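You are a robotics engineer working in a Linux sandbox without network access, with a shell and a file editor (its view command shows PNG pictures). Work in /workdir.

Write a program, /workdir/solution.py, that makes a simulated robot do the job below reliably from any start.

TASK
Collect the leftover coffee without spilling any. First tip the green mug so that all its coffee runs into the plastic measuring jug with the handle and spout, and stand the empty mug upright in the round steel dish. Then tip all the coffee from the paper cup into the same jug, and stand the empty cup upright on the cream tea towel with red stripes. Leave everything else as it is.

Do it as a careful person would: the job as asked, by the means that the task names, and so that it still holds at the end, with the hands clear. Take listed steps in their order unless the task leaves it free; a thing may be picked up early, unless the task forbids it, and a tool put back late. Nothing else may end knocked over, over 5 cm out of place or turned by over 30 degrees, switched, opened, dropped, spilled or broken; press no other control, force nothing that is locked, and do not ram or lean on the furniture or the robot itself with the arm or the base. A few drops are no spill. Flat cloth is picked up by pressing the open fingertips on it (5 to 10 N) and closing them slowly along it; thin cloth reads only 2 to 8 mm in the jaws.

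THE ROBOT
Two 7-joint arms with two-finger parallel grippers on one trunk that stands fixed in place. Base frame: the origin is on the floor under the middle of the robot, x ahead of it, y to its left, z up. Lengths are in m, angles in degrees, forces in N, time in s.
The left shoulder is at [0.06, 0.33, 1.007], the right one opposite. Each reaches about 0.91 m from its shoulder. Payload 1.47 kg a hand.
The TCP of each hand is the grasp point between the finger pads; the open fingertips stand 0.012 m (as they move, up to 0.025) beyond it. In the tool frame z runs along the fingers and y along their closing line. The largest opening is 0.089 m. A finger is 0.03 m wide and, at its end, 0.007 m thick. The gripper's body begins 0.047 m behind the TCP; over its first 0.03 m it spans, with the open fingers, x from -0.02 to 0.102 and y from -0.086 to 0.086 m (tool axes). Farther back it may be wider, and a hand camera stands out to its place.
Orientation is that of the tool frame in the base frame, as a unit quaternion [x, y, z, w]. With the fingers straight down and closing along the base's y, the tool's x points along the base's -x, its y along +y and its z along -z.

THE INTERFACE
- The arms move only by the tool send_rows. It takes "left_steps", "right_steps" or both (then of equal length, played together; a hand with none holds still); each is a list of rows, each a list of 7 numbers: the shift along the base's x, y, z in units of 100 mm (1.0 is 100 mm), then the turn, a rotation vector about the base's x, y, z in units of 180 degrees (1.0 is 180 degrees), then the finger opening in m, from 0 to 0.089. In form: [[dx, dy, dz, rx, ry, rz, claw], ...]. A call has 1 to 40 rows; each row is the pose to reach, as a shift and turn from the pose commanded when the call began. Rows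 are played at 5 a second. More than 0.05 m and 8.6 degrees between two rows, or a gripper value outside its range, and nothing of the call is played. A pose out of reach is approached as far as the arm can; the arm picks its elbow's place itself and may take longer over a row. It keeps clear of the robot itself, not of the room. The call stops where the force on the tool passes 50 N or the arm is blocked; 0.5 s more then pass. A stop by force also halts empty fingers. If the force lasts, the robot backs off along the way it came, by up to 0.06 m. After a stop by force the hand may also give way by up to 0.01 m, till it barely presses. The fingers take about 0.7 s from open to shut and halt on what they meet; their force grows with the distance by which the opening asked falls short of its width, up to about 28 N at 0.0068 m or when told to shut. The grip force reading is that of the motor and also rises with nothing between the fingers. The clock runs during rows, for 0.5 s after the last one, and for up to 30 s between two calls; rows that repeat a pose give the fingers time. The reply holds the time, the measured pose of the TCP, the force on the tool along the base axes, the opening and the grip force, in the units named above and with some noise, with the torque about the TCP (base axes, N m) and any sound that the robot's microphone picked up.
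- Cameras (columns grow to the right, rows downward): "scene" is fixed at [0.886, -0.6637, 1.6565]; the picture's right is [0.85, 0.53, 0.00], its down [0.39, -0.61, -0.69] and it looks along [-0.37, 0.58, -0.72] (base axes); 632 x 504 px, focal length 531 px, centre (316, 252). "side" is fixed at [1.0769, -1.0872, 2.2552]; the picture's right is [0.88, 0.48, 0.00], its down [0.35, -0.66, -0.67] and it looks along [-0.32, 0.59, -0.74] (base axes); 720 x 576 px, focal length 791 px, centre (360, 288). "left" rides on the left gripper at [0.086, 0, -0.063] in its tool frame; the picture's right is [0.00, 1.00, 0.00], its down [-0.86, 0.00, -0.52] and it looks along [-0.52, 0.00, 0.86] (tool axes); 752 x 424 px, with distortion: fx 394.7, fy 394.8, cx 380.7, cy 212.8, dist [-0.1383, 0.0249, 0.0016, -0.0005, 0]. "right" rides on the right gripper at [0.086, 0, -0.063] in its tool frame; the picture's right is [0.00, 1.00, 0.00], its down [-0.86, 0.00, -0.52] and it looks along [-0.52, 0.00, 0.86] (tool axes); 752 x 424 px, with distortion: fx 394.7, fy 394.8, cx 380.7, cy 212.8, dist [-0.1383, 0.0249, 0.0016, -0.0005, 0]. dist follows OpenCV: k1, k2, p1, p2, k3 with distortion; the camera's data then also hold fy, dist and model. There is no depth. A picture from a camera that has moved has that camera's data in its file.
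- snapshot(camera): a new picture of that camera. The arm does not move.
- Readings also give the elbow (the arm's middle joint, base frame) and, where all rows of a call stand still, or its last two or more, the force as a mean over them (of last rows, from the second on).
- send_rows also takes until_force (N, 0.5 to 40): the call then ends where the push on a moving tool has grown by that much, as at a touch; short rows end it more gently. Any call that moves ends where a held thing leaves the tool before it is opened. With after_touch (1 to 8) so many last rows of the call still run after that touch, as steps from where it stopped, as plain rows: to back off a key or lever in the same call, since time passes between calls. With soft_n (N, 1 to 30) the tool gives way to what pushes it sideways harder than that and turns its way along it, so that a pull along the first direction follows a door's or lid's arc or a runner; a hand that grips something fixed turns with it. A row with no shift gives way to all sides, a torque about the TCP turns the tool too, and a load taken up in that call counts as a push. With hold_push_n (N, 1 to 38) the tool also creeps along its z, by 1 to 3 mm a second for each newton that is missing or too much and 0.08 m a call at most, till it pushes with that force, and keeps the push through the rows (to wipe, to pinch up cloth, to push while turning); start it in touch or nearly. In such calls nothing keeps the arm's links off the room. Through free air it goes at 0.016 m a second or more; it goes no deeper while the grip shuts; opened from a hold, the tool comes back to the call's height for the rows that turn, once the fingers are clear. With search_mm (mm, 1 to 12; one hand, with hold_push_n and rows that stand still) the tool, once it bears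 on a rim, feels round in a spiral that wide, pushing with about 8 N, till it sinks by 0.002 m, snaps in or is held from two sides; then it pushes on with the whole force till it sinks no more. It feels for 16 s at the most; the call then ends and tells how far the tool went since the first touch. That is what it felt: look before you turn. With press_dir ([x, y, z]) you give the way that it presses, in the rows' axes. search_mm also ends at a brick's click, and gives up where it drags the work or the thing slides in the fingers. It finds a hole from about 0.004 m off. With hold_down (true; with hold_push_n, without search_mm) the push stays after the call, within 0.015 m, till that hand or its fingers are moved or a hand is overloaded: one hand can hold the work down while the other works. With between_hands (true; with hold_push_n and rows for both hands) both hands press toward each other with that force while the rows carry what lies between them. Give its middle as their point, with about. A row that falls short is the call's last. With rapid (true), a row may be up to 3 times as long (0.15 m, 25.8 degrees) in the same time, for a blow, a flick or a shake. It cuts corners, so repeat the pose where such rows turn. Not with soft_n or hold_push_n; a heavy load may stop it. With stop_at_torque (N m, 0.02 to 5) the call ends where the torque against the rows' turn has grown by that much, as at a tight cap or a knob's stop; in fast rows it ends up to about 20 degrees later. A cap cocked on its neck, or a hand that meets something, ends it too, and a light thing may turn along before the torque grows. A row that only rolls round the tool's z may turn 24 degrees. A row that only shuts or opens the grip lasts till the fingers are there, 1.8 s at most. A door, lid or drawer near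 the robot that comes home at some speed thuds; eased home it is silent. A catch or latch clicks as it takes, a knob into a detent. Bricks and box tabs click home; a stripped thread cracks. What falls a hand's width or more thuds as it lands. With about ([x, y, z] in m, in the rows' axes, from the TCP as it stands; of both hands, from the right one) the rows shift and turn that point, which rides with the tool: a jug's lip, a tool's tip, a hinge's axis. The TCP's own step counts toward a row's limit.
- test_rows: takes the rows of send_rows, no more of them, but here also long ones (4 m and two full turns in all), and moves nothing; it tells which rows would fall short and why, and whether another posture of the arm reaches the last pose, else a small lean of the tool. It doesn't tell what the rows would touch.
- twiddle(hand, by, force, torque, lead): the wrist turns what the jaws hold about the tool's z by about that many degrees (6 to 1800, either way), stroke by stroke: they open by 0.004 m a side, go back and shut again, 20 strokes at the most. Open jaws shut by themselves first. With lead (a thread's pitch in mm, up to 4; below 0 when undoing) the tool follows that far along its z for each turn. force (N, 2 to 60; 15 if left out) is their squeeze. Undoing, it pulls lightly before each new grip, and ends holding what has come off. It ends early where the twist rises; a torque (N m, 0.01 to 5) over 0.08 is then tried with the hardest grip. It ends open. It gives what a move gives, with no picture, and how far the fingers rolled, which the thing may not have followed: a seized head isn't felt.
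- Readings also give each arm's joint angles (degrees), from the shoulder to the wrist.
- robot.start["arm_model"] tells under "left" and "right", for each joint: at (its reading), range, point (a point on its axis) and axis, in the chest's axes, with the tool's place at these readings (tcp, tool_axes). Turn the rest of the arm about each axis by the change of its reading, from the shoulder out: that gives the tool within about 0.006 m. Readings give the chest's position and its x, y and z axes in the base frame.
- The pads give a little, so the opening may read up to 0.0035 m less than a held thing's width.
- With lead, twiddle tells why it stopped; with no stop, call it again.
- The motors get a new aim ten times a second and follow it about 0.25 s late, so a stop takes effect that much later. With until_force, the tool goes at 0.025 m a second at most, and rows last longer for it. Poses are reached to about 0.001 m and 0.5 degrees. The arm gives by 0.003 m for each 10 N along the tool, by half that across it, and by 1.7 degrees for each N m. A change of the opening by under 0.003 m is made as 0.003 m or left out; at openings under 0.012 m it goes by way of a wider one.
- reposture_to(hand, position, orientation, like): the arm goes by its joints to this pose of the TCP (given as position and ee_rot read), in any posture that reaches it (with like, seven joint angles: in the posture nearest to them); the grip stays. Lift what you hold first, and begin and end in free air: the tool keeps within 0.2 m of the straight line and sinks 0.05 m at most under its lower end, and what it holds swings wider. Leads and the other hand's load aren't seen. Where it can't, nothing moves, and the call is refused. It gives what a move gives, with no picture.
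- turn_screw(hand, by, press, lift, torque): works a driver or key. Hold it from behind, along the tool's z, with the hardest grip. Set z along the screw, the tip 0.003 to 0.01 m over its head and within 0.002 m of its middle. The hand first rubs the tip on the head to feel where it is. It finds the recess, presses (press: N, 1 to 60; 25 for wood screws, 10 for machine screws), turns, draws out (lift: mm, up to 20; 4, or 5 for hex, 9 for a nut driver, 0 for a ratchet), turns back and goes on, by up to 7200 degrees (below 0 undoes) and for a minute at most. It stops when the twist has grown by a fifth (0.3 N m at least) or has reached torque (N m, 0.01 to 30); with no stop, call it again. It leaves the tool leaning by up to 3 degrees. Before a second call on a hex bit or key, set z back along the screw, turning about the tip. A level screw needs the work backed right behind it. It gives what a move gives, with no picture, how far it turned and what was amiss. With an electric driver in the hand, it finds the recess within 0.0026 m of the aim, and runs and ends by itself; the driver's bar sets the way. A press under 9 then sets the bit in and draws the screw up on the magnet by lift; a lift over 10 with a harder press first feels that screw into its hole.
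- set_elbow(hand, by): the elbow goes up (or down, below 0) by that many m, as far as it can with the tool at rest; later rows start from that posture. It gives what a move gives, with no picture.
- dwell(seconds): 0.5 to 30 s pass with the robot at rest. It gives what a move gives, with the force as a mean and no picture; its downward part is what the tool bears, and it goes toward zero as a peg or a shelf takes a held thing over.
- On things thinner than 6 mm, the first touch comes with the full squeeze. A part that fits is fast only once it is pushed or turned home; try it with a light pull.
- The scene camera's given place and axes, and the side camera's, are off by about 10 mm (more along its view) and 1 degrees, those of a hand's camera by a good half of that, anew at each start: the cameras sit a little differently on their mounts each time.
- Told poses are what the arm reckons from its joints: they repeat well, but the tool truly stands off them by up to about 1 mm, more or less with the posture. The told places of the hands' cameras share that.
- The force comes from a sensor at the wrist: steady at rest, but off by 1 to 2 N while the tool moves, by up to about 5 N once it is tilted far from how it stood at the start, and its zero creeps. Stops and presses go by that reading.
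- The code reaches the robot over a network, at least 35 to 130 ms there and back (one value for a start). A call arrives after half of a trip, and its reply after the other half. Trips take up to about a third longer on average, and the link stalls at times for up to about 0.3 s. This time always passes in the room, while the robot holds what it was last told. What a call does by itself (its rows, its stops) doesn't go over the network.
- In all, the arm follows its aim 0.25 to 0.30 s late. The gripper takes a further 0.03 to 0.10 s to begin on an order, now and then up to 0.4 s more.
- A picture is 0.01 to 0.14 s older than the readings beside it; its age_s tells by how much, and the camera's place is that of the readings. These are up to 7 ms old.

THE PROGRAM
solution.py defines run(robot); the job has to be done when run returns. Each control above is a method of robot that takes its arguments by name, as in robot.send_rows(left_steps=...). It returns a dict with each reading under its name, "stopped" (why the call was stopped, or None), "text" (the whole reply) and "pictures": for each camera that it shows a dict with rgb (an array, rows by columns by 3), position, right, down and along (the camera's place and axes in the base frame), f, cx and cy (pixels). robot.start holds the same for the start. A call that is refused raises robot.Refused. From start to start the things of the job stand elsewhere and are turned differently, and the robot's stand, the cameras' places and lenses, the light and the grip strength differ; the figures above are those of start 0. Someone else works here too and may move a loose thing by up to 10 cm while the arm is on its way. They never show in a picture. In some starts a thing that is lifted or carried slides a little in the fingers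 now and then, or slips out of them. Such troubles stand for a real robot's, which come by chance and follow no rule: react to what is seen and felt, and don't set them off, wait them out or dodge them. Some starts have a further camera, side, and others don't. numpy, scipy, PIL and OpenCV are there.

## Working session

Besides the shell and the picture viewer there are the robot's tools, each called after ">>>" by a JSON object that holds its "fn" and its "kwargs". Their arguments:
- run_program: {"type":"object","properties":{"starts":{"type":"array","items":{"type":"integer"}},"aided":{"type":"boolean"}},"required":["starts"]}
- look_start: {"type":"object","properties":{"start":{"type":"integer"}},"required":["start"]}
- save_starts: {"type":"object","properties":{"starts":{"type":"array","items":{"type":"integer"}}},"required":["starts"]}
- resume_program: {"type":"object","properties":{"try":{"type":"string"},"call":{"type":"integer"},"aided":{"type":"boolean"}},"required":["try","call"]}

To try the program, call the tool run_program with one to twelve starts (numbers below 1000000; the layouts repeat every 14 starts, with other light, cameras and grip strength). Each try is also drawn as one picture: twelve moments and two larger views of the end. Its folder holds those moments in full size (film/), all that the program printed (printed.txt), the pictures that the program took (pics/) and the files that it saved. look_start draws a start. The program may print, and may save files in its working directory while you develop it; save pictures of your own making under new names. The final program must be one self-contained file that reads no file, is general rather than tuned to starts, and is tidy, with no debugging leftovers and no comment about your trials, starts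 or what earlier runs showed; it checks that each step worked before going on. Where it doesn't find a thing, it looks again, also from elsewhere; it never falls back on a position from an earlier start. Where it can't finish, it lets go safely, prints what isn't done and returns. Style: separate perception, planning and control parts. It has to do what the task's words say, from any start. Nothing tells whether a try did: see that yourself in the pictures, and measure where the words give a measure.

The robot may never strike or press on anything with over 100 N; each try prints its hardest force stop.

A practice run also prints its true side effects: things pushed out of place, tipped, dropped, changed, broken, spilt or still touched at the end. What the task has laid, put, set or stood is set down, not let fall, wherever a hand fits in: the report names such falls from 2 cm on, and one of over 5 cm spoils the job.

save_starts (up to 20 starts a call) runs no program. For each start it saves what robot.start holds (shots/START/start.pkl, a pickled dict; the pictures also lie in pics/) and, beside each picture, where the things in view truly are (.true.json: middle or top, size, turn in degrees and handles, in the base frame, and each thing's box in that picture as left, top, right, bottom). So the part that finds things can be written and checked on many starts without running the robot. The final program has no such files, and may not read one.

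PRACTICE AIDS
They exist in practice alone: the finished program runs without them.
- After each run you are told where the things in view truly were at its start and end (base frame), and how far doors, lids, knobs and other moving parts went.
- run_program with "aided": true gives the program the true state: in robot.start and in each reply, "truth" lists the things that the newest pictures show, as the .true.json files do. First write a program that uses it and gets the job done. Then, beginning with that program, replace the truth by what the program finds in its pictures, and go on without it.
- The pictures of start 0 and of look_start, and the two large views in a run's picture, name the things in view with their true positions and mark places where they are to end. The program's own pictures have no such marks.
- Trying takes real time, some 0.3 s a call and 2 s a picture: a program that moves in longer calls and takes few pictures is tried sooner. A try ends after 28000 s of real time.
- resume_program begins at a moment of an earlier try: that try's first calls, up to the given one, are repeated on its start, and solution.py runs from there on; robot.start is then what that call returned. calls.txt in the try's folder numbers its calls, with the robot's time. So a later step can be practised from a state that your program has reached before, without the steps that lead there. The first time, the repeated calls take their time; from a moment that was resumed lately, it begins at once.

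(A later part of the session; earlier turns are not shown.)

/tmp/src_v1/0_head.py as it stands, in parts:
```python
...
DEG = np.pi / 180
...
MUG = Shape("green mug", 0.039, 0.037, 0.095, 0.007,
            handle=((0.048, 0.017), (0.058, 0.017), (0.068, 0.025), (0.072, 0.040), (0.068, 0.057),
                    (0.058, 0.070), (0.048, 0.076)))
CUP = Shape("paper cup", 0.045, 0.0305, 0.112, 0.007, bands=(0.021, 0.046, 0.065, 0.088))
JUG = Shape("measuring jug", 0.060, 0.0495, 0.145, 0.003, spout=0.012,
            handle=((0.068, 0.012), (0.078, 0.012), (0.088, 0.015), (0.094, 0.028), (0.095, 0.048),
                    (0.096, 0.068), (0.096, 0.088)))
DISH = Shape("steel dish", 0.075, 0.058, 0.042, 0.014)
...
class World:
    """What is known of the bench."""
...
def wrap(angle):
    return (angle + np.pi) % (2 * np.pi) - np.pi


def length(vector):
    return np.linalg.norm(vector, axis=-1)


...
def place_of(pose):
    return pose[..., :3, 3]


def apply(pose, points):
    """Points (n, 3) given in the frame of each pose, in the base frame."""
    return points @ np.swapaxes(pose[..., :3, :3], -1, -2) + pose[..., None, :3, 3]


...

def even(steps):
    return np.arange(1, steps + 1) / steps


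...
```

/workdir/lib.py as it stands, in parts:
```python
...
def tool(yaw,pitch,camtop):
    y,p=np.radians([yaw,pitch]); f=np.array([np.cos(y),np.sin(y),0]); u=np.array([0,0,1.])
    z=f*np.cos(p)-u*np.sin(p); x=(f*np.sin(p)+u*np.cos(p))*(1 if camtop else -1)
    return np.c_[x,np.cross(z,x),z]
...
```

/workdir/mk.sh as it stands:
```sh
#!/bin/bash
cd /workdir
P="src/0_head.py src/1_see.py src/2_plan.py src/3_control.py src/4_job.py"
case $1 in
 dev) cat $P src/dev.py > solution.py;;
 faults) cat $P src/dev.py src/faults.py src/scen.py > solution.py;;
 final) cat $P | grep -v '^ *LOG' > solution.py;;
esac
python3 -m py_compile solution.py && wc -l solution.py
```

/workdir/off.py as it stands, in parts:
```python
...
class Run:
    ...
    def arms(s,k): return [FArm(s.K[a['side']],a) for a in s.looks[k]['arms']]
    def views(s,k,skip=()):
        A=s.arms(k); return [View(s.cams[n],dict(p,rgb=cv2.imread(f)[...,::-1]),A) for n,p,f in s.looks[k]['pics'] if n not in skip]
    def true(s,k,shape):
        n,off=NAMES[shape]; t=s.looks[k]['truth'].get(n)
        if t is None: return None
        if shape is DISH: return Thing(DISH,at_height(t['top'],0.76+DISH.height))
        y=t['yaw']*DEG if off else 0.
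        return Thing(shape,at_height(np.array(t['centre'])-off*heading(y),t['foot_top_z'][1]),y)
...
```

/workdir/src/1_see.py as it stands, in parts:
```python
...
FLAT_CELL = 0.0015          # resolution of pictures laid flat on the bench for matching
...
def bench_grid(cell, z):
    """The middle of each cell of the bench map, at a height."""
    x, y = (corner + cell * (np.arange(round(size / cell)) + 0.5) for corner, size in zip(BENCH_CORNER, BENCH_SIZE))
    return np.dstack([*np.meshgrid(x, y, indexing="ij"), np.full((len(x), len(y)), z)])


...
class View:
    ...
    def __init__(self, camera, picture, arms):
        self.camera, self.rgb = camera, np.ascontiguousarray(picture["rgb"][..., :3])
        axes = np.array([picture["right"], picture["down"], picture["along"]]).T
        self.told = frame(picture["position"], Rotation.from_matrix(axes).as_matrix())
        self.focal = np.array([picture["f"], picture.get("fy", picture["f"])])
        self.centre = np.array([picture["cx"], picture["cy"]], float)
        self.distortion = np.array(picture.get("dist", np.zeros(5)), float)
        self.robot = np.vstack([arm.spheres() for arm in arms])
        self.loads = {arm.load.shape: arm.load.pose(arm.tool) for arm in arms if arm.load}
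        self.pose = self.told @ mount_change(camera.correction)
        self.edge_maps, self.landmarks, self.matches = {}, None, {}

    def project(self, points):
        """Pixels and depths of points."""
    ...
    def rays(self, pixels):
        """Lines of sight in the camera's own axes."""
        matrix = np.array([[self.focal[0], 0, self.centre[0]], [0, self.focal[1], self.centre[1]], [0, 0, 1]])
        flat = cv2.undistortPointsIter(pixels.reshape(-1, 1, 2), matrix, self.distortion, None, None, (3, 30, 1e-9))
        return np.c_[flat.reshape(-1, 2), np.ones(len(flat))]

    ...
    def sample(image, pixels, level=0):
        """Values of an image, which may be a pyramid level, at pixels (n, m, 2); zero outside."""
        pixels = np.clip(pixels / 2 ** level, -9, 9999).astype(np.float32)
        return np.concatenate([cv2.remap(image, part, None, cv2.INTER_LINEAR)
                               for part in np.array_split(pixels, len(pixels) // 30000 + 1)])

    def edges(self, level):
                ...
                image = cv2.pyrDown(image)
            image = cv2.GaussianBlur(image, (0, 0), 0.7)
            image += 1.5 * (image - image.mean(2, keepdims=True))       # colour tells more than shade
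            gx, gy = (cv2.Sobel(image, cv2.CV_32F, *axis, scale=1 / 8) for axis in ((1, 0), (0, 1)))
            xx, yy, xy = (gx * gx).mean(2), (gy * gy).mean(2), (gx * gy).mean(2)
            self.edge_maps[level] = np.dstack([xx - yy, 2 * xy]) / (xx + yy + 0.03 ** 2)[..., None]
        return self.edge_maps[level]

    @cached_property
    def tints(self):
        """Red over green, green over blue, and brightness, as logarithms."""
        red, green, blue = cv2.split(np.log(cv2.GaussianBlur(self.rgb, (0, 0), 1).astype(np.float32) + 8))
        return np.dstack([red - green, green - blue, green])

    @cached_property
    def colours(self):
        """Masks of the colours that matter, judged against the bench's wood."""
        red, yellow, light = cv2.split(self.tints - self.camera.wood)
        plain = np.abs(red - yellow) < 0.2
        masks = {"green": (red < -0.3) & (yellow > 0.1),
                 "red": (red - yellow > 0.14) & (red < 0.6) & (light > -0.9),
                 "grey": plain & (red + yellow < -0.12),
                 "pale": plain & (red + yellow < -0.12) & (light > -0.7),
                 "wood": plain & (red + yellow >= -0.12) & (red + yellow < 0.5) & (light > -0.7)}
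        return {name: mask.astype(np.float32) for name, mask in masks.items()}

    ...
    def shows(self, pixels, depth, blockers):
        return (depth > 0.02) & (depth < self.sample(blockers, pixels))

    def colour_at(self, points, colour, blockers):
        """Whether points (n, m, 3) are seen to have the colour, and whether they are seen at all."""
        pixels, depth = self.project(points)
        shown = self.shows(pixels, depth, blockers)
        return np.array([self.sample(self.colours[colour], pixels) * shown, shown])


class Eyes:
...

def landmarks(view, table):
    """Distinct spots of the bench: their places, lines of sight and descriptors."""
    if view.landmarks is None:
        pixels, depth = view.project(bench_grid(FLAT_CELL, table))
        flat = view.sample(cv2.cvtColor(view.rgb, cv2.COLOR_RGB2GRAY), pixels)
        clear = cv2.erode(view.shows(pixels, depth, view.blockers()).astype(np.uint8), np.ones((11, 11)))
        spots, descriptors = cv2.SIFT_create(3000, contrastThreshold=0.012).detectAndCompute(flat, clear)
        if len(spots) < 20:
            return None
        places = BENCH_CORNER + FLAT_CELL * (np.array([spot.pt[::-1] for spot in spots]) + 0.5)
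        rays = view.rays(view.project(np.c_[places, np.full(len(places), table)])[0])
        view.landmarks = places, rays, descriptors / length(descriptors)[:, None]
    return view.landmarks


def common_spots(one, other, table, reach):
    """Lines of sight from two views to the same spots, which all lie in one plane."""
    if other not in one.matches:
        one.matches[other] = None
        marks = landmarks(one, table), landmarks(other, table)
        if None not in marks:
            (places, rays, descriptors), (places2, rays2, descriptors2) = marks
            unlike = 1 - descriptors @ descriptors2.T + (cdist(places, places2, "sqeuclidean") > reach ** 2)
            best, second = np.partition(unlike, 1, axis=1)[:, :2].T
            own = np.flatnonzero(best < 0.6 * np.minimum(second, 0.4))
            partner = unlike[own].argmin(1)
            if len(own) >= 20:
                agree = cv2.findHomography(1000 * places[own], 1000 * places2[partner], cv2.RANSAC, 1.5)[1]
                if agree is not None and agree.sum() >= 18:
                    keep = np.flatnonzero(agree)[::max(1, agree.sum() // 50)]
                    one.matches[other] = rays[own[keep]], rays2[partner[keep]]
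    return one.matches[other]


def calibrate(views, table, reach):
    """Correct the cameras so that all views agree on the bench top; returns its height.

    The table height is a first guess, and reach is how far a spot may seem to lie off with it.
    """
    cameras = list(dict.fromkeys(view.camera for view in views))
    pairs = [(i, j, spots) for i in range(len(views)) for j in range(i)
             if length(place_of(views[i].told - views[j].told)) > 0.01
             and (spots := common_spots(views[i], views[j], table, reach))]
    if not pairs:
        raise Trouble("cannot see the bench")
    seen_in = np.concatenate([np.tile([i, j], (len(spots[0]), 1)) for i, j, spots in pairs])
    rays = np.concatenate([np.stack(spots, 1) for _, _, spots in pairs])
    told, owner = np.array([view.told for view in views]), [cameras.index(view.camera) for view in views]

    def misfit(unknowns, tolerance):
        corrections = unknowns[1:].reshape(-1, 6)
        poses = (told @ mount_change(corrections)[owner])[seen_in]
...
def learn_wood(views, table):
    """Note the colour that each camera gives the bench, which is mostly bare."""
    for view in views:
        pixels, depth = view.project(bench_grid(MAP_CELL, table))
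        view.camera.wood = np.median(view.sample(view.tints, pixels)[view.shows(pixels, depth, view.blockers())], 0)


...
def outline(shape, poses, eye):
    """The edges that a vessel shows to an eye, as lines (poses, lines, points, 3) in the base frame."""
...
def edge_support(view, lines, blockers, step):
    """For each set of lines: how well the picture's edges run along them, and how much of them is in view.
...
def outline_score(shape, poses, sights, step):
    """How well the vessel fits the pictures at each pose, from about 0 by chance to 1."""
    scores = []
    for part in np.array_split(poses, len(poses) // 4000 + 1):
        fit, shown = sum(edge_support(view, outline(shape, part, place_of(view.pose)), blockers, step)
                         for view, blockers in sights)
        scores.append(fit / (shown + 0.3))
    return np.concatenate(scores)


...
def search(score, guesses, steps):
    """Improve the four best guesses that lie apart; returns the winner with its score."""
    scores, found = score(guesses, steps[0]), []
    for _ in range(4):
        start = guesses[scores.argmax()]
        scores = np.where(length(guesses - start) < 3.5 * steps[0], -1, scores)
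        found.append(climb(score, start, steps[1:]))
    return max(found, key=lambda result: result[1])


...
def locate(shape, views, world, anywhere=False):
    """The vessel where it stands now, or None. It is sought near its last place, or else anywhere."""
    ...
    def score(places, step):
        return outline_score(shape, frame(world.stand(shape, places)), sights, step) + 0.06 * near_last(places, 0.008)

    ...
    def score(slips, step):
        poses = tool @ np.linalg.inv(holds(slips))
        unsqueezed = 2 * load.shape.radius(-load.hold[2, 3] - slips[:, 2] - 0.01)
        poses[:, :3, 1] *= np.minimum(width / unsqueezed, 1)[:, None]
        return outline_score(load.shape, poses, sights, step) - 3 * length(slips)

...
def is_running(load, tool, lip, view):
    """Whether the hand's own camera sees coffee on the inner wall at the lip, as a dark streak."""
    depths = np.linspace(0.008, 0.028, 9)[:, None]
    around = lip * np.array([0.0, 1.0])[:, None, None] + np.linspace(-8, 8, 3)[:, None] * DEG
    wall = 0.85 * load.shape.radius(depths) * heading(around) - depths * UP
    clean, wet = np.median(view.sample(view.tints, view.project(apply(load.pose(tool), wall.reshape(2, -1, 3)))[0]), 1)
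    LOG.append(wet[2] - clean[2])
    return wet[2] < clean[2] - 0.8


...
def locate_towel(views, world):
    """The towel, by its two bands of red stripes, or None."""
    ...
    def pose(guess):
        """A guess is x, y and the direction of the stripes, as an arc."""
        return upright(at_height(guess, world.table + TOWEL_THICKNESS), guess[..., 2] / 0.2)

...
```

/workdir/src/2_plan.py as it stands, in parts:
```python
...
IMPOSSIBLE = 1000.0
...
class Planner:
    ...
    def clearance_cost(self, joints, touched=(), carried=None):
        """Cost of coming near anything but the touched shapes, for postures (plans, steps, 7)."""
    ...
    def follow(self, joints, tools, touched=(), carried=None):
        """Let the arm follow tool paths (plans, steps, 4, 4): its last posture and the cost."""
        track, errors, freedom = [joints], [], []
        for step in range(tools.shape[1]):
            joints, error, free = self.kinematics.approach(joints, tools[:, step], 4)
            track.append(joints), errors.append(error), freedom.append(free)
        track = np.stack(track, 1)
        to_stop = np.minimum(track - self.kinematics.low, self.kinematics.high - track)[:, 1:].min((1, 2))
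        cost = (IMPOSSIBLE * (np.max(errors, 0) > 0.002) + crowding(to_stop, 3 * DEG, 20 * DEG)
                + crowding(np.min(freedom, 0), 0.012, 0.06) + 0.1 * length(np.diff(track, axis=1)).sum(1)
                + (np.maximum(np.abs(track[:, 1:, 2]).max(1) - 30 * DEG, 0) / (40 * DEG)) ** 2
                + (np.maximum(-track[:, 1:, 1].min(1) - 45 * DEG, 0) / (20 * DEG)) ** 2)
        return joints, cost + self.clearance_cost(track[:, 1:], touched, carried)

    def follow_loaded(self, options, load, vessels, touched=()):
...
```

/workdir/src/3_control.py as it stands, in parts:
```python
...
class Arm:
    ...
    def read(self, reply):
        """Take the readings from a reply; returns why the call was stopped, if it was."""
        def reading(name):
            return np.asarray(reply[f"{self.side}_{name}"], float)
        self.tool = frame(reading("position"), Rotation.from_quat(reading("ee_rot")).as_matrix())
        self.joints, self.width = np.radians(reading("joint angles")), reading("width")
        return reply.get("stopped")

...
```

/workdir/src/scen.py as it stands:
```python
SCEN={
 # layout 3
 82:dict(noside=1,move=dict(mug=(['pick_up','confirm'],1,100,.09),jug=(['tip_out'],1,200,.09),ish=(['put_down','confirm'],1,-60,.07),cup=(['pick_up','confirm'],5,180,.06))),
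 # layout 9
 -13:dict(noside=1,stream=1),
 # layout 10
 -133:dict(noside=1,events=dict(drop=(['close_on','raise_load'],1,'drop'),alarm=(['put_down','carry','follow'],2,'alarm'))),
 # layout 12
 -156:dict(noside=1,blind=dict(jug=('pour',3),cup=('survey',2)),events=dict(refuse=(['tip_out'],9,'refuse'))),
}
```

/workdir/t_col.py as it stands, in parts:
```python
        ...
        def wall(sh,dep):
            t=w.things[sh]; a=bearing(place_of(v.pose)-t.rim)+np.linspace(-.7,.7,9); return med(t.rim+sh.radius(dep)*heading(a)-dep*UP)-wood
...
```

>>> {"fn": "run_program", "kwargs": {"starts": [2000,2001,2002,2003,2004,2005,2006,2007,2008,2009,2010,2011]}}

```text
start 2000: the program ran to its end; ended at 321 s after 173 calls; force stops 0; side effects: none; picture: runs/011_start2000/film.png
truly, at the start (base frame, m): mug middle [0.489, 0.128, 0.807], turned -156.0 degrees; measuring jug middle [0.48, -0.035, 0.832], turned -90.0 degrees; parts dish top [0.474, 0.476, 0.774], turned 85.0 degrees; paper cup middle [0.366, -0.436, 0.816], turned -103.0 degrees; striped linen tea towel middle [0.791, 0.1, 0.761], its own corners [[0.581, 0.405, 0.761], [0.584, -0.195, 0.761], [1.006, -0.199, 0.761], [1.004, 0.401, 0.762]], 100% lying open
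truly, at the end (base frame, m): mug middle [0.477, 0.464, 0.821], turned -81.0 degrees; measuring jug middle [0.48, -0.035, 0.832], turned -90.0 degrees; paper cup middle [0.656, 0.168, 0.817], turned 34.0 degrees; striped linen tea towel middle [0.791, 0.1, 0.761], its own corners [[0.581, 0.405, 0.761], [0.584, -0.195, 0.761], [1.006, -0.199, 0.761], [1.004, 0.401, 0.762]], 100% lying open; steel parts dish middle [0.474, 0.476, 0.781], turned 85.0 degrees; tare key middle [0.626, 0.466, 0.777], slid to -0.0 (shut 0.0, open 0.002); scale power key middle [0.63, 0.534, 0.777], slid to -0.0 (shut 0.0, open 0.002); pocket scale middle [0.672, 0.498, 0.769], turned -93.0 degrees; lifting lever middle [0.86, 0.418, 0.851], turned to -0.0 degrees (shut 0.0, open 38.0); gauge zero key middle [0.847, 0.475, 0.908], slid to -0.0 (shut 0.0, open 0.002); gauge power key middle [0.847, 0.495, 0.908], slid to -0.0 (shut 0.0, open 0.002)
truly, parts that move: tare key slides from 0 (shut) to 2 (open) mm: -0 at the start, -0 to -0 on the way, -0 at the end; scale power key slides from 0 (shut) to 2 (open) mm: -0 at the start, -0 to -0 on the way, -0 at the end; gauge zero key slides from 0 (shut) to 2 (open) mm: -0 at the start, -0 to -0 on the way, -0 at the end; gauge power key slides from 0 (shut) to 2 (open) mm: -0 at the start, -0 to -0 on the way, -0 at the end; lifting lever turns from 0 (shut) to 38 (open) degrees: -0 at the start, -0 to -0 on the way, -0 at the end; fob light button slides from 0 (shut) to 2 (open) mm: -0 at the start, -0 to -0 on the way, -0 at the end; carabiner gate turns from 0 (shut) to 32 (open) degrees: -0 at the start, -0 to -0 on the way, -0 at the end; orange pen thumb slider slides from 0 (shut) to 8 (open) mm: 0 at the start, 0 to 0 on the way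, 0 at the end
Done.

start 2001: the simulator could not run this start; take another

start 2002: the simulator could not run this start; take another

start 2003: the program ran to its end; ended at 278 s after 177 calls; force stops 0; side effects: none; picture: runs/011_start2003/film.png
truly, at the start (base frame, m): mug middle [0.504, 0.186, 0.807], turned 15.0 degrees; measuring jug middle [0.558, -0.139, 0.832], turned -88.0 degrees; parts dish top [0.472, 0.487, 0.774], turned 19.0 degrees; paper cup middle [0.494, -0.402, 0.816], turned -75.0 degrees; striped linen tea towel middle [0.841, 0.05, 0.761], its own corners [[0.631, 0.355, 0.761], [0.634, -0.245, 0.761], [1.056, -0.249, 0.761], [1.054, 0.351, 0.762]], 100% lying open
truly, at the end (base frame, m): mug middle [0.476, 0.499, 0.821], turned 77.0 degrees; measuring jug middle [0.558, -0.139, 0.832], turned -88.0 degrees; parts dish top [0.472, 0.487, 0.774], turned 19.0 degrees; paper cup middle [0.77, -0.075, 0.817], turned -89.0 degrees; striped linen tea towel middle [0.841, 0.05, 0.761], its own corners [[0.631, 0.355, 0.761], [0.634, -0.245, 0.761], [1.056, -0.249, 0.761], [1.054, 0.351, 0.762]], 100% lying open; white slider pen middle [0.74, -0.346, 0.769], turned -92.0 degrees; blue slider pen middle [0.766, -0.35, 0.769], turned -87.0 degrees; white pen thumb slider middle [0.74, -0.356, 0.776], slid to 0.0 (shut 0.0, open 0.008); steel carabiner middle [0.669, -0.329, 0.767], turned -82.0 degrees; orange slider pen middle [0.713, -0.352, 0.769], turned -86.0 degrees; blue pen thumb slider middle [0.766, -0.36, 0.776], slid to 0.0 (shut 0.0, open 0.008); carabiner gate middle [0.656, -0.33, 0.767], turned to -0.0 degrees (shut 0.0, open 32.0); orange pen thumb slider middle [0.714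, -0.362, 0.776], slid to 0.0 (shut 0.0, open 0.008); turntable key middle [0.816, -0.368, 0.777], slid to -0.0 (shut 0.0, open 0.002); capsule cap middle [0.67, -0.397, 0.802], turned -90.0 degrees; felt tray middle [0.715, -0.382, 0.768], turned -90.0 degrees
truly, parts that move: tare key slides from 0 (shut) to 2 (open) mm: -0 at the start, -0 to -0 on the way, -0 at the end; scale power key slides from 0 (shut) to 2 (open) mm: -0 at the start, -0 to -0 on the way, -0 at the end; gauge zero key slides from 0 (shut) to 2 (open) mm: -0 at the start, -0 to -0 on the way, -0 at the end; gauge power key slides from 0 (shut) to 2 (open) mm: -0 at the start, -0 to -0 on the way, -0 at the end; fob light button slides from 0 (shut) to 2 (open) mm: -0 at the start, -0 to -0 on the way, -0 at the end; carabiner gate turns from 0 (shut) to 32 (open) degrees: -0 at the start, -0 to -0 on the way, -0 at the end; orange pen thumb slider slides from 0 (shut) to 8 (open) mm: 0 at the start, 0 to 0 on the way, 0 at the end; white pen thumb slider slides from 0 (shut) to 8 (open) mm: 0 at the start, 0 to 0 on the way, 0 at the end
Done.

start 2004: the simulator could not run this start; take another

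start 2005: the simulator could not run this start; take another

start 2006: the simulator could not run this start; take another

start 2007: the program did not end by itself; ended at 14 s after 12 calls; force stops 0; side effects: none; picture: runs/011_start2007/film.png
truly, at the start (base frame, m): mug middle [0.451, 0.189, 0.807], turned 166.0 degrees; measuring jug middle [0.467, 0.033, 0.832], turned -90.0 degrees; parts dish top [0.493, 0.461, 0.774], turned -82.0 degrees; paper cup middle [0.523, -0.428, 0.816], turned 100.0 degrees; striped linen tea towel middle [0.841, 0.05, 0.761], its own corners [[0.631, 0.355, 0.761], [0.634, -0.245, 0.761], [1.057, -0.248, 0.761], [1.053, 0.351, 0.762]], 100% lying open
truly, at the end (base frame, m): mug middle [0.451, 0.189, 0.807], turned 166.0 degrees; measuring jug middle [0.467, 0.033, 0.832], turned -90.0 degrees; parts dish top [0.493, 0.461, 0.774], turned -82.0 degrees; paper cup middle [0.523, -0.428, 0.816], turned 100.0 degrees; striped linen tea towel middle [0.841, 0.05, 0.761], its own corners [[0.631, 0.355, 0.761], [0.634, -0.245, 0.761], [1.057, -0.248, 0.761], [1.053, 0.351, 0.762]], 100% lying open; steel parts dish middle [0.493, 0.461, 0.781], turned -82.0 degrees; capsule cap middle [0.67, -0.397, 0.802], turned -90.0 degrees; pill capsule middle [0.67, -0.397, 0.782], turned -90.0 degrees; tare key middle [0.676, 0.416, 0.777], slid to -0.0 (shut 0.0, open 0.002); fob light button middle [0.676, -0.444, 0.773], slid to -0.0 (shut 0.0, open 0.002); yellow fob light middle [0.667, -0.439, 0.768], turned -29.0 degrees; carabiner gate middle [0.656, -0.33, 0.767], turned to -0.0 degrees (shut 0.0, open 32.0); steel carabiner middle [0.669, -0.329, 0.767], turned -82.0 degrees; orange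 slider pen middle [0.713, -0.352, 0.769], turned -86.0 degrees; felt tray middle [0.715, -0.382, 0.768], turned -90.0 degrees; pocket scale middle [0.722, 0.448, 0.769], turned -93.0 degrees
truly, parts that move: tare key slides from 0 (shut) to 2 (open) mm: -0 at the start, -0 to -0 on the way, -0 at the end; scale power key slides from 0 (shut) to 2 (open) mm: -0 at the start, -0 to -0 on the way, -0 at the end; gauge zero key slides from 0 (shut) to 2 (open) mm: -0 at the start, -0 to -0 on the way, -0 at the end; gauge power key slides from 0 (shut) to 2 (open) mm: -0 at the start, -0 to -0 on the way, -0 at the end; fob light button slides from 0 (shut) to 2 (open) mm: -0 at the start, -0 to -0 on the way, -0 at the end; carabiner gate turns from 0 (shut) to 32 (open) degrees: -0 at the start, -0 to -0 on the way, -0 at the end; orange pen thumb slider slides from 0 (shut) to 8 (open) mm: 0 at the start, 0 to 0 on the way, 0 at the end

start 2008: the program did not end by itself; ended at 15 s after 12 calls; force stops 0; side effects: none; picture: runs/011_start2008/film.png
truly, at the start (base frame, m): mug middle [0.537, 0.269, 0.807], turned 121.0 degrees; measuring jug middle [0.511, -0.112, 0.832], turned 130.0 degrees; parts dish top [0.527, 0.542, 0.774], turned 1.0 degrees; paper cup middle [0.497, -0.428, 0.816], turned -92.0 degrees; striped linen tea towel middle [0.841, 0.05, 0.761], its own corners [[0.631, 0.355, 0.761], [0.634, -0.245, 0.761], [1.057, -0.248, 0.761], [1.053, 0.351, 0.762]], 100% lying open
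truly, at the end (base frame, m): mug middle [0.537, 0.269, 0.807], turned 121.0 degrees; measuring jug middle [0.511, -0.112, 0.832], turned 130.0 degrees; parts dish top [0.527, 0.542, 0.774], turned 1.0 degrees; paper cup middle [0.497, -0.428, 0.816], turned -92.0 degrees; striped linen tea towel middle [0.841, 0.05, 0.761], its own corners [[0.631, 0.355, 0.761], [0.634, -0.245, 0.761], [1.057, -0.248, 0.761], [1.053, 0.351, 0.762]], 100% lying open; steel parts dish middle [0.527, 0.542, 0.781], turned 1.0 degrees; capsule cap middle [0.67, -0.397, 0.802], turned -90.0 degrees; pill capsule middle [0.67, -0.397, 0.782], turned -90.0 degrees; yellow fob light middle [0.667, -0.439, 0.768], turned -29.0 degrees; carabiner gate middle [0.656, -0.33, 0.767], turned to -0.0 degrees (shut 0.0, open 32.0); steel carabiner middle [0.669, -0.329, 0.767], turned -82.0 degrees; felt tray middle [0.715, -0.382, 0.768], turned -90.0 degrees; orange slider pen middle [0.713, -0.352, 0.769], turned -86.0 degrees; pocket scale middle [0.722, 0.448, 0.769], turned -93.0 degrees; white pen thumb slider middle [0.74, -0.356, 0.776], slid to 0.0 (shut 0.0, open 0.008); brass whistle middle [0.74, -0.449, 0.769], turned -6.0 degrees
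truly, parts that move: tare key slides from 0 (shut) to 2 (open) mm: -0 at the start, -0 to -0 on the way, -0 at the end; scale power key slides from 0 (shut) to 2 (open) mm: -0 at the start, -0 to -0 on the way, -0 at the end; gauge zero key slides from 0 (shut) to 2 (open) mm: -0 at the start, -0 to -0 on the way, -0 at the end; gauge power key slides from 0 (shut) to 2 (open) mm: -0 at the start, -0 to -0 on the way, -0 at the end; fob light button slides from 0 (shut) to 2 (open) mm: -0 at the start, -0 to -0 on the way, -0 at the end; carabiner gate turns from 0 (shut) to 32 (open) degrees: -0 at the start, -0 to -0 on the way, -0 at the end; orange pen thumb slider slides from 0 (shut) to 8 (open) mm: 0 at the start, 0 to 0 on the way, 0 at the end; white pen thumb slider slides from 0 (shut) to 8 (open) mm: 0 at the start, 0 to 0 on the way, 0 at the end

start 2009: the simulator could not run this start; take another

start 2010: the program ran to its end; ended at 340 s after 177 calls; force stops 0; side effects: none; picture: runs/011_start2010/film.png
truly, at the start (base frame, m): mug middle [0.492, 0.195, 0.807], turned -128.0 degrees; measuring jug middle [0.446, -0.056, 0.832], turned -124.0 degrees; parts dish top [0.512, 0.465, 0.774], turned 26.0 degrees; paper cup middle [0.425, -0.356, 0.816], turned -28.0 degrees; striped linen tea towel middle [0.841, 0.05, 0.761], its own corners [[0.631, 0.355, 0.761], [0.634, -0.245, 0.761], [1.056, -0.249, 0.761], [1.054, 0.351, 0.762]], 100% lying open
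truly, at the end (base frame, m): mug middle [0.51, 0.452, 0.821], turned -102.0 degrees; measuring jug middle [0.446, -0.056, 0.832], turned -124.0 degrees; parts dish top [0.512, 0.465, 0.774], turned 26.0 degrees; paper cup middle [0.825, 0.049, 0.817], turned -67.0 degrees; striped linen tea towel middle [0.841, 0.05, 0.761], its own corners [[0.631, 0.355, 0.761], [0.634, -0.245, 0.761], [1.056, -0.249, 0.761], [1.054, 0.351, 0.762]], 100% lying open; steel parts dish middle [0.512, 0.465, 0.781], turned 26.0 degrees; tare key middle [0.676, 0.416, 0.777], slid to -0.0 (shut 0.0, open 0.002); white slider pen middle [0.74, -0.346, 0.769], turned -92.0 degrees; blue slider pen middle [0.766, -0.35, 0.769], turned -87.0 degrees; show case lid middle [1.127, -0.02, 0.79], turned to -0.0 degrees (shut 0.0, open 100.0); steel carabiner middle [0.669, -0.329, 0.767], turned -82.0 degrees; white pen thumb slider middle [0.74, -0.356, 0.776], slid to 0.0 (shut 0.0, open 0.008); orange slider pen middle [0.713, -0.352, 0.769], turned -86.0 degrees; blue pen thumb slider middle [0.766, -0.36, 0.776], slid to 0.0 (shut 0.0, open 0.008); carabiner gate middle [0.656, -0.33, 0.767], turned to -0.0 degrees (shut 0.0, open 32.0); turntable key middle [0.816, -0.368, 0.777], slid to -0.0 (shut 0.0, open 0.002)
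truly, parts that move: tare key slides from 0 (shut) to 2 (open) mm: -0 at the start, -0 to -0 on the way, -0 at the end; scale power key slides from 0 (shut) to 2 (open) mm: -0 at the start, -0 to -0 on the way, -0 at the end; gauge zero key slides from 0 (shut) to 2 (open) mm: -0 at the start, -0 to -0 on the way, -0 at the end; gauge power key slides from 0 (shut) to 2 (open) mm: -0 at the start, -0 to -0 on the way, -0 at the end; fob light button slides from 0 (shut) to 2 (open) mm: -0 at the start, -0 to -0 on the way, -0 at the end; carabiner gate turns from 0 (shut) to 32 (open) degrees: -0 at the start, -0 to -0 on the way, -0 at the end; orange pen thumb slider slides from 0 (shut) to 8 (open) mm: 0 at the start, 0 to 0 on the way, 0 at the end; white pen thumb slider slides from 0 (shut) to 8 (open) mm: 0 at the start, 0 to 0 on the way, 0 at the end
Done.

start 2011: the program ran to its end; ended at 315 s after 206 calls; force stops 0; side effects: none; picture: runs/011_start2011/film.png
truly, at the start (base frame, m): mug middle [0.382, 0.148, 0.807], turned -13.0 degrees; measuring jug middle [0.416, -0.152, 0.832], turned -9.0 degrees; parts dish top [0.414, 0.441, 0.774], turned 23.0 degrees; paper cup middle [0.507, -0.505, 0.816], turned 164.0 degrees; striped linen tea towel middle [0.791, 0.05, 0.761], its own corners [[0.581, 0.355, 0.761], [0.584, -0.245, 0.761], [1.006, -0.249, 0.761], [1.004, 0.351, 0.762]], 100% lying open
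truly, at the end (base frame, m): mug middle [0.42, 0.458, 0.821], turned 68.0 degrees; measuring jug middle [0.416, -0.152, 0.832], turned -9.0 degrees; parts dish top [0.414, 0.441, 0.774], turned 23.0 degrees; paper cup middle [0.713, 0.05, 0.817], turned -123.0 degrees; striped linen tea towel middle [0.791, 0.05, 0.761], its own corners [[0.581, 0.355, 0.761], [0.584, -0.245, 0.761], [1.006, -0.249, 0.761], [1.004, 0.351, 0.762]], 100% lying open; white slider pen middle [0.69, -0.346, 0.769], turned -92.0 degrees; blue slider pen middle [0.716, -0.35, 0.769], turned -87.0 degrees; steel carabiner middle [0.619, -0.329, 0.767], turned -82.0 degrees; carabiner gate middle [0.606, -0.33, 0.767], turned to -0.0 degrees (shut 0.0, open 32.0); white pen thumb slider middle [0.69, -0.356, 0.776], slid to 0.0 (shut 0.0, open 0.008); orange slider pen middle [0.663, -0.352, 0.769], turned -86.0 degrees; blue pen thumb slider middle [0.716, -0.36, 0.776], slid to 0.0 (shut 0.0, open 0.008); steel parts dish middle [0.414, 0.441, 0.781], turned 23.0 degrees; orange pen thumb slider middle [0.664, -0.362, 0.776], slid to 0.0 (shut 0.0, open 0.008); turntable key middle [0.766, -0.368, 0.777], slid to -0.0 (shut 0.0, open 0.002); turntable platter middle [0.848, -0.368, 0.792], turned to -0.0 degrees (shut 0.0, open 360.0)
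truly, parts that move: tare key slides from 0 (shut) to 2 (open) mm: -0 at the start, -0 to -0 on the way, -0 at the end; scale power key slides from 0 (shut) to 2 (open) mm: -0 at the start, -0 to -0 on the way, -0 at the end; gauge zero key slides from 0 (shut) to 2 (open) mm: -0 at the start, -0 to -0 on the way, -0 at the end; gauge power key slides from 0 (shut) to 2 (open) mm: -0 at the start, -0 to -0 on the way, -0 at the end; contact arm turns from 0 (shut) to 78 (open) degrees: -0 at the start, -0 to -0 on the way, -0 at the end; lifting lever turns from 0 (shut) to 38 (open) degrees: -0 at the start, -0 to -0 on the way, -0 at the end; fob light button slides from 0 (shut) to 2 (open) mm: -0 at the start, -0 to -0 on the way, -0 at the end; carabiner gate turns from 0 (shut) to 32 (open) degrees: -0 at the start, -0 to -0 on the way, -0 at the end
Done.
```

```bash
cd /workdir; ls runs/011_start2007 runs/011_start2001 2>&1; cat runs/011_start2007/printed.txt; tail -3 runs/011_start2007/calls.txt | cut -c1-200; free -m; cat /sys/fs/cgroup/memory.max /sys/fs/cgroup/memory.peak /sys/fs/cgroup/memory.events 2>&1; dmesg 2>&1 | tail -8; df -h /workdir /tmp | cat; du -sh runs; ps aux --sort=-rss | head -6 | cut -c1-160
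```

```text
runs/011_start2001:
pics
printed.txt
solution.py

runs/011_start2007:
calls.txt
film
film.png
pics
printed.txt
solution.py
10 14.2 s snapshot
11 14.2 s snapshot
12 14.3 s snapshot
               total        used        free      shared  buff/cache   available
Mem:            3984         365        3520          13         324        3619
Swap:              0           0           0
cat: /sys/fs/cgroup/memory.max: No such file or directory
cat: /sys/fs/cgroup/memory.peak: No such file or directory
cat: /sys/fs/cgroup/memory.events: No such file or directory
bash: line 100: dmesg: command not found
Filesystem      Size  Used Avail Use% Mounted on
/dev/vda        252G  3.9G   78G   5% /
/dev/vda        252G  3.9G   78G   5% /
2.3G	runs
USER       PID %CPU %MEM    VSZ   RSS TTY      STAT START   TIME COMMAND
root         1  0.5  0.3  65824 13432 ?        S<Ll 05:42   1:17 /process_api --firecracker-init --addr 0.0.0.0:2024 --max-ws-buffer-size 32768 --block-local-co
agent    26918  0.0  0.1   7112  4236 ?        R    09:48   0:00 ps aux --sort=-rss
agent    26920  0.0  0.0   7696  3376 ?        S    09:48   0:00 cut -c1-160
agent    26919  0.0  0.0   7696  3328 ?        S    09:48   0:00 head -6
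```

```bash
cd /workdir; cp -r src /tmp/src_v2; python3 - <<'E'
def sub(f,a,b):
    t=open(f).read(); assert t.count(a)==1,(f,a,t.count(a)); open(f,'w').write(t.replace(a,b))
H,S,P='src/0_head.py','src/1_see.py','src/2_plan.py'
sub(H,'''def even(steps):''','''def in_parts(function, items, size):
    """Apply a function to a long array part by part, which spares memory."""
    return np.concatenate([function(part) for part in np.array_split(items, len(items) // size + 1)])


def even(steps):''')
sub(S,'''        return np.concatenate([cv2.remap(image, part, None, cv2.INTER_LINEAR)
                               for part in np.array_split(pixels, len(pixels) // 30000 + 1)])
''','''        return in_parts(lambda part: cv2.remap(image, part, None, cv2.INTER_LINEAR), pixels, 30000)
''')
sub(S,'''    @cached_property
    def tints(self):''','''    def tints(self):''')
sub(S,'cv2.split(self.tints - self.camera.wood)','cv2.split(self.tints() - self.camera.wood)')
sub(S,'view.sample(view.tints, pixels)','view.sample(view.tints(), pixels)')
sub(S,'''    clean, wet = np.median(view.sample(view.tints, view.project(apply(load.pose(tool), wall.reshape(2, -1, 3)))[0]), 1)
''','''    pixels, _ = view.project(apply(load.pose(tool), wall.reshape(2, -1, 3)))
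    clean, wet = np.median(view.sample(view.tints(), pixels), 1)
''')
sub(S,'mask.astype(np.float32) for name','mask * np.uint8(255) for name')
sub(S,'self.sample(self.colours[colour], pixels) * shown, shown]','self.sample(self.colours[colour], pixels) / 255 * shown, shown]')
t=open(S).read()
a=t.index('def landmarks(view'); b=t.index('def calibrate(views')
t=t[:a]+'''def landmarks(view, table):
    """Distinct spots of the bench: their places, lines of sight and descriptors."""
    grey, blockers = cv2.cvtColor(view.rgb, cv2.COLOR_RGB2GRAY), view.blockers()
    places, descriptors = [], []
    for strip in np.array_split(bench_grid(FLAT_CELL, table), 4, axis=1):
        pixels, depth = view.project(strip)
        clear = cv2.erode(view.shows(pixels, depth, blockers).astype(np.uint8), np.ones((11, 11)))
        spots, found = cv2.SIFT_create(1000, contrastThreshold=0.012).detectAndCompute(view.sample(grey, pixels), clear)
        places += [strip[0, 0] + FLAT_CELL * np.array([spot.pt[1], spot.pt[0], 0]) for spot in spots]
        descriptors += list(found) if spots else []
    if len(places) < 20:
        return None
    places, descriptors = np.array(places), np.array(descriptors)
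    return places[:, :2], view.rays(view.project(places)[0]), descriptors / length(descriptors)[:, None]


def common_spots(marks, other_marks, reach):
    """Lines of sight from two views to the same spots, which all lie in one plane; or None."""
    (places, rays, descriptors), (other_places, other_rays, other_descriptors) = marks, other_marks

    def partners(own):
        unlike = 1 - descriptors[own] @ other_descriptors.T + (cdist(places[own], other_places) > reach)
        best, second = np.partition(unlike, 1, axis=1)[:, :2].T
        return np.c_[own, unlike.argmin(1)][best < 0.6 * np.minimum(second, 0.4)]

    own, partner = in_parts(partners, np.arange(len(places)), 200).T
    if len(own) < 20:
        return None
    agree = cv2.findHomography(1000 * places[own], 1000 * other_places[partner], cv2.RANSAC, 1.5)[1]
    if agree is None or agree.sum() < 18:
        return None
    keep = np.flatnonzero(agree)[::max(1, agree.sum() // 50)]
    return rays[own[keep]], other_rays[partner[keep]]


'''+t[b:]
open(S,'w').write(t)
sub(S,'''    pairs = [(i, j, spots) for i in range(len(views)) for j in range(i)
             if length(place_of(views[i].told - views[j].told)) > 0.01
             and (spots := common_spots(views[i], views[j], table, reach))]
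''','''    marks = [landmarks(view, table) for view in views]
    pairs = [(i, j, spots) for i in range(len(views)) for j in range(i)
             if marks[i] and marks[j] and length(place_of(views[i].told - views[j].told)) > 0.01
             and (spots := common_spots(marks[i], marks[j], reach))]
''')
sub(S,'self.edge_maps, self.landmarks, self.matches = {}, None, {}','self.edge_maps = {}')
sub(S,'''    scores = []
    for part in np.array_split(poses, len(poses) // 4000 + 1):
        fit, shown = sum(edge_support(view, outline(shape, part, place_of(view.pose)), blockers, step)
                         for view, blockers in sights)
        scores.append(fit / (shown + 0.3))
    return np.concatenate(scores)
''','''    def score(part):
        fit, shown = sum(edge_support(view, outline(shape, part, place_of(view.pose)), blockers, step)
                         for view, blockers in sights)
        return fit / (shown + 0.3)

    return in_parts(score, poses, 500)
''')
sub(S,'''    scores, found = score(guesses, steps[0]), []
''','''    scores, found = in_parts(lambda part: score(part, steps[0]), guesses, 5000), []
''')
sub(P,'''        return joints, cost + self.clearance_cost(track[:, 1:], touched, carried)
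''','''        possible = np.flatnonzero(cost < IMPOSSIBLE)
        if len(possible):
            cost[possible] += in_parts(lambda part: self.clearance_cost(track[part, 1:], touched, carried(part)),
                                       possible, 50)
        return joints, cost
''')
E
grep -n "carried" src/2_plan.py
```

```text
24:CARRY_GAP = 0.03            # between a carried vessel and the jug's rim
228:    def clearance_cost(self, joints, touched=(), carried=None):
241:        if carried is not None:
242:            moving = np.concatenate([moving, np.pad(carried, [(0, 0)] * 3 + [(0, 1)])], 2)
248:    def follow(self, joints, tools, touched=(), carried=None):
262:            cost[possible] += in_parts(lambda part: self.clearance_cost(track[part, 1:], touched, carried(part)),
347:        """The pose of the held vessel once it is upright at the height at which it is carried."""
352:        """The present state as the only candidate, with the vessel raised to be carried."""
```

```bash
cd /workdir; python3 - <<'E'
def sub(f,a,b):
    t=open(f).read(); assert t.count(a)==1,(f,a,t.count(a)); open(f,'w').write(t.replace(a,b))
P='src/2_plan.py'
sub(P,'''        possible = np.flatnonzero(cost < IMPOSSIBLE)
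        if len(possible):
            cost[possible] += in_parts(lambda part: self.clearance_cost(track[part, 1:], touched, carried(part)),
                                       possible, 50)
        return joints, cost
''','''
        def nearness(plans):
            return self.clearance_cost(track[plans, 1:], touched, None if carried is None else carried[plans])

        possible = np.flatnonzero(cost < IMPOSSIBLE)
        if len(possible):
            cost[possible] += in_parts(nearness, possible, 50)
        return joints, cost
''')
E
python3 t_mem.py runs/009_start108
```

```text
import         peak   95 MB now   95 MB  cpu 0.0
calib1         peak  190 MB now  142 MB  cpu 4.5
calib2         peak  213 MB now  169 MB  cpu 20.0
green mug      peak  228 MB now  228 MB  cpu 1.7
measuring jug  peak  237 MB now  237 MB  cpu 7.1
paper cup      peak  237 MB now  237 MB  cpu 12.6
steel dish     peak  243 MB now  243 MB  cpu 5.6
[(array([0.52, 0.18, 0.85]), np.float64(0.79), -135), (array([ 0.52, -0.1 ,  0.9 ]), np.float64(0.7), -84), (array([ 0.42, -0.36,  0.87]), np.float64(0.782), 0), (array([0.51, 0.51, 0.8 ]), np.float64(0.674), 0)]
towel          peak  253 MB now  253 MB  cpu 1.1
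clutter        peak  253 MB now  253 MB  cpu 0.7
[0.83 0.05 0.76] 751.21497
freed          peak  253 MB now  213 MB  cpu 0.0
plan green mug peak  213 MB now  213 MB  cpu 1.3
(np.float64(0.9948376736367682), array([ 0.77,  0.04, -0.01,  1.98, -0.79,  1.38,  2.02]))
plan paper cup peak  213 MB now  213 MB  cpu 3.1
(np.float64(1.7453292519943295), array([-0.8 ,  0.42,  0.07,  1.69,  0.75,  2.11, -2.47]))
in hand        peak  214 MB now  214 MB  cpu 0.7
track          peak  214 MB now  214 MB  cpu 0.3
```

```bash
cd /workdir; OMP_NUM_THREADS=1 python3 -m cProfile -s tottime t_mem.py runs/009_start108 2>&1 | grep -v "^\[\|^(" | head -36 | cut -c1-130
```

```text
import         peak   98 MB now   98 MB  cpu 0.0
calib1         peak  196 MB now  151 MB  cpu 3.8
calib2         peak  220 MB now  158 MB  cpu 14.1
green mug      peak  232 MB now  232 MB  cpu 1.5
measuring jug  peak  241 MB now  241 MB  cpu 7.6
paper cup      peak  245 MB now  245 MB  cpu 12.7
steel dish     peak  248 MB now  248 MB  cpu 5.1
towel          peak  257 MB now  257 MB  cpu 0.9
clutter        peak  257 MB now  257 MB  cpu 0.8
freed          peak  257 MB now  216 MB  cpu 0.1
plan green mug peak  217 MB now  217 MB  cpu 1.4
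plan paper cup peak  217 MB now  217 MB  cpu 3.7
in hand        peak  217 MB now  217 MB  cpu 0.8
track          peak  217 MB now  217 MB  cpu 0.2
         2080938 function calls (2059250 primitive calls) in 51.185 seconds

   Ordered by: internal time

   ncalls  tottime  percall  cumtime  percall filename:lineno(function)
    10668    5.311    0.000    7.222    0.001 1_see.py:49(project)
       64    4.622    0.072    4.622    0.072 {method 'detectAndCompute' of 'cv2.Feature2D' objects}
      938    3.642    0.004    6.854    0.007 1_see.py:163(partners)
    63225    3.565    0.000    3.565    0.000 {method 'reduce' of 'numpy.ufunc' objects}
     2652    3.504    0.001    8.881    0.003 1_see.py:222(outline)
     6200    3.387    0.001    3.387    0.001 {remap}
     2680    2.244    0.001   16.416    0.006 1_see.py:237(edge_support)
     3754    2.061    0.001    2.867    0.001 head:127(heading)
     3536    1.935    0.001    1.959    0.001 head:170(apply)
      938    1.705    0.002    1.705    0.002 {built-in method scipy.spatial._distance_pybind.cdist_euclidean}
    14644    1.197    0.000    1.222    0.000 shape_base.py:380(stack)
    32004    1.104    0.000    1.104    0.000 1_see.py:52(<genexpr>)
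     3622    0.983    0.000    0.983    0.000 {method 'partition' of 'numpy.ndarray' objects}
    20191    0.880    0.000    0.880    0.000 _methods.py:98(_clip)
      615    0.865    0.001    1.090    0.002 plan:139(forward)
      560    0.772    0.001    0.790    0.001 _linalg.py:1689(svd)
       66    0.727    0.011    0.727    0.011 {findHomography}
```

```bash
cd /workdir; cat > t_sv.py <<'E'
from off import *
skip=tuple(sys.argv[1].split(',')) 
for d in sys.argv[2:]:
    R=Run(d); V=R.views(0,skip); w=World(calibrate(V,min(a.tool[2,3] for a in R.arms(0))-.4,0.25)); z=w.table; learn_wood(V,w.table)
    V=R.views(0,skip)+R.views(1,skip)+R.views(2,skip); w.table=calibrate(V,w.table,0.06); o=[]
    for sh in (MUG,JUG,CUP,DISH):
        t=w.things[sh]=locate(sh,V,w); g=R.true(2,sh); o.append('%s e%.0f y%d f%d'%(sh.name[-3:],1000*length((t.rim-g.rim)[:2]),wrap(t.yaw-g.yaw)/DEG,100*t.fit))
    tw=locate_towel(V,w); print(d[9:],skip,'z %.3f %.4f'%(z,w.table),*o,'towel',(1000*(tw.pose[:2,3]-R.looks[2]['truth']['striped linen tea towel']['centre'][:2])).round(),flush=True)
E
(OMP_NUM_THREADS=1 timeout 570 python3 t_sv.py side runs/009* runs/010_start150 runs/010_start143 runs/008_start13 > /tmp/a.txt 2>&1 &); OMP_NUM_THREADS=1 timeout 570 python3 t_sv.py none runs/008* runs/009_start10[137] > /tmp/b.txt 2>&1; cat /tmp/a.txt /tmp/b.txt
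```

```text
start101 ('side',) z 0.754 0.7604 mug e2 y0 f83 jug e1 y0 f70 cup e2 y0 f78 ish e2 y0 f63 towel [-7.  3.]
start102 ('side',) z 0.765 0.7608 mug e1 y0 f76 jug e1 y0 f68 cup e1 y0 f77 ish e1 y0 f66 towel [-9.  3.]
start103 ('side',) z 0.763 0.7614 mug e2 y-1 f55 jug e1 y0 f68 cup e1 y0 f78 ish e2 y0 f69 towel [-7.  5.]
start104 ('side',) z 0.754 0.7596 mug e1 y-1 f83 jug e1 y2 f68 cup e3 y0 f79 ish e1 y0 f69 towel [-7.  5.]
start105 ('side',) z 0.763 0.7603 mug e2 y0 f84 jug e1 y0 f64 cup e3 y0 f77 ish e1 y0 f68 towel [-17.   7.]
start106 ('side',) z 0.763 0.7608 mug e2 y0 f75 jug e0 y-2 f64 cup e1 y0 f74 ish e3 y0 f67 towel [-14.   5.]
start107 ('side',) z 0.755 0.7605 mug e1 y0 f80 jug e2 y0 f64 cup e2 y0 f75 ish e2 y0 f66 towel [-15.   3.]
start108 ('side',) z 0.754 0.7599 mug e1 y0 f77 jug e1 y0 f68 cup e1 y0 f76 ish e1 y0 f68 towel [-11.   5.]
start150 ('side',) z 0.758 0.7598 mug e1 y0 f76 jug e1 y0 f68 cup e1 y0 f78 ish e1 y0 f65 towel [-14.   2.]
start143 ('side',) z 0.764 0.7603 mug e0 y0 f82 jug e2 y0 f69 cup e2 y0 f77 ish e1 y0 f65 towel [-12.   2.]
start13 ('side',) z 0.757 0.7582 mug e1 y2 f82 jug e2 y0 f69 cup e2 y0 f78 ish e4 y0 f66 towel [-11.   5.]
start10 ('none',) z 0.769 0.7596 mug e1 y0 f78 jug e2 y0 f69 cup e2 y0 f79 ish e1 y0 f66 towel [-11.   5.]
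start12 ('none',) z 0.760 0.7607 mug e1 y0 f62 jug e1 y0 f69 cup e2 y0 f80 ish e1 y0 f66 towel [-13.   3.]
start13 ('none',) z 0.759 0.7582 mug e2 y2 f81 jug e1 y0 f70 cup e2 y0 f79 ish e4 y0 f66 towel [-9.  5.]
start18 ('none',) z 0.758 0.7612 mug e1 y0 f78 jug e1 y0 f71 cup e2 y0 f79 ish e1 y0 f66 towel [-16.   5.]
start3 ('none',) z 0.765 0.7597 mug e1 y2 f80 jug e1 y0 f68 cup e1 y0 f81 ish e1 y0 f69 towel [-15.   3.]
start9 ('none',) z 0.757 0.7601 mug e2 y0 f81 jug e1 y0 f68 cup e1 y0 f77 ish e2 y0 f68 towel [-12.   7.]
start101 ('none',) z 0.757 0.7604 mug e2 y0 f84 jug e1 y0 f71 cup e2 y0 f80 ish e2 y0 f64 towel [-7.  3.]
start103 ('none',) z 0.762 0.7614 mug e1 y-1 f55 jug e1 y0 f68 cup e1 y0 f79 ish e2 y0 f70 towel [-7.  5.]
start107 ('none',) z 0.755 0.7606 mug e1 y0 f81 jug e2 y0 f65 cup e2 y0 f78 ish e2 y0 f65 towel [-15.   3.]
```

```bash
cd /workdir; ./mk.sh final; awk 'length>120{print FNR": "length}' solution.py; (while sleep 20; do free -m | awk '/Mem/{print $3}'; done > /tmp/mem.txt 2>&1 &) ; sleep 1
```

```text
1479 solution.py
```

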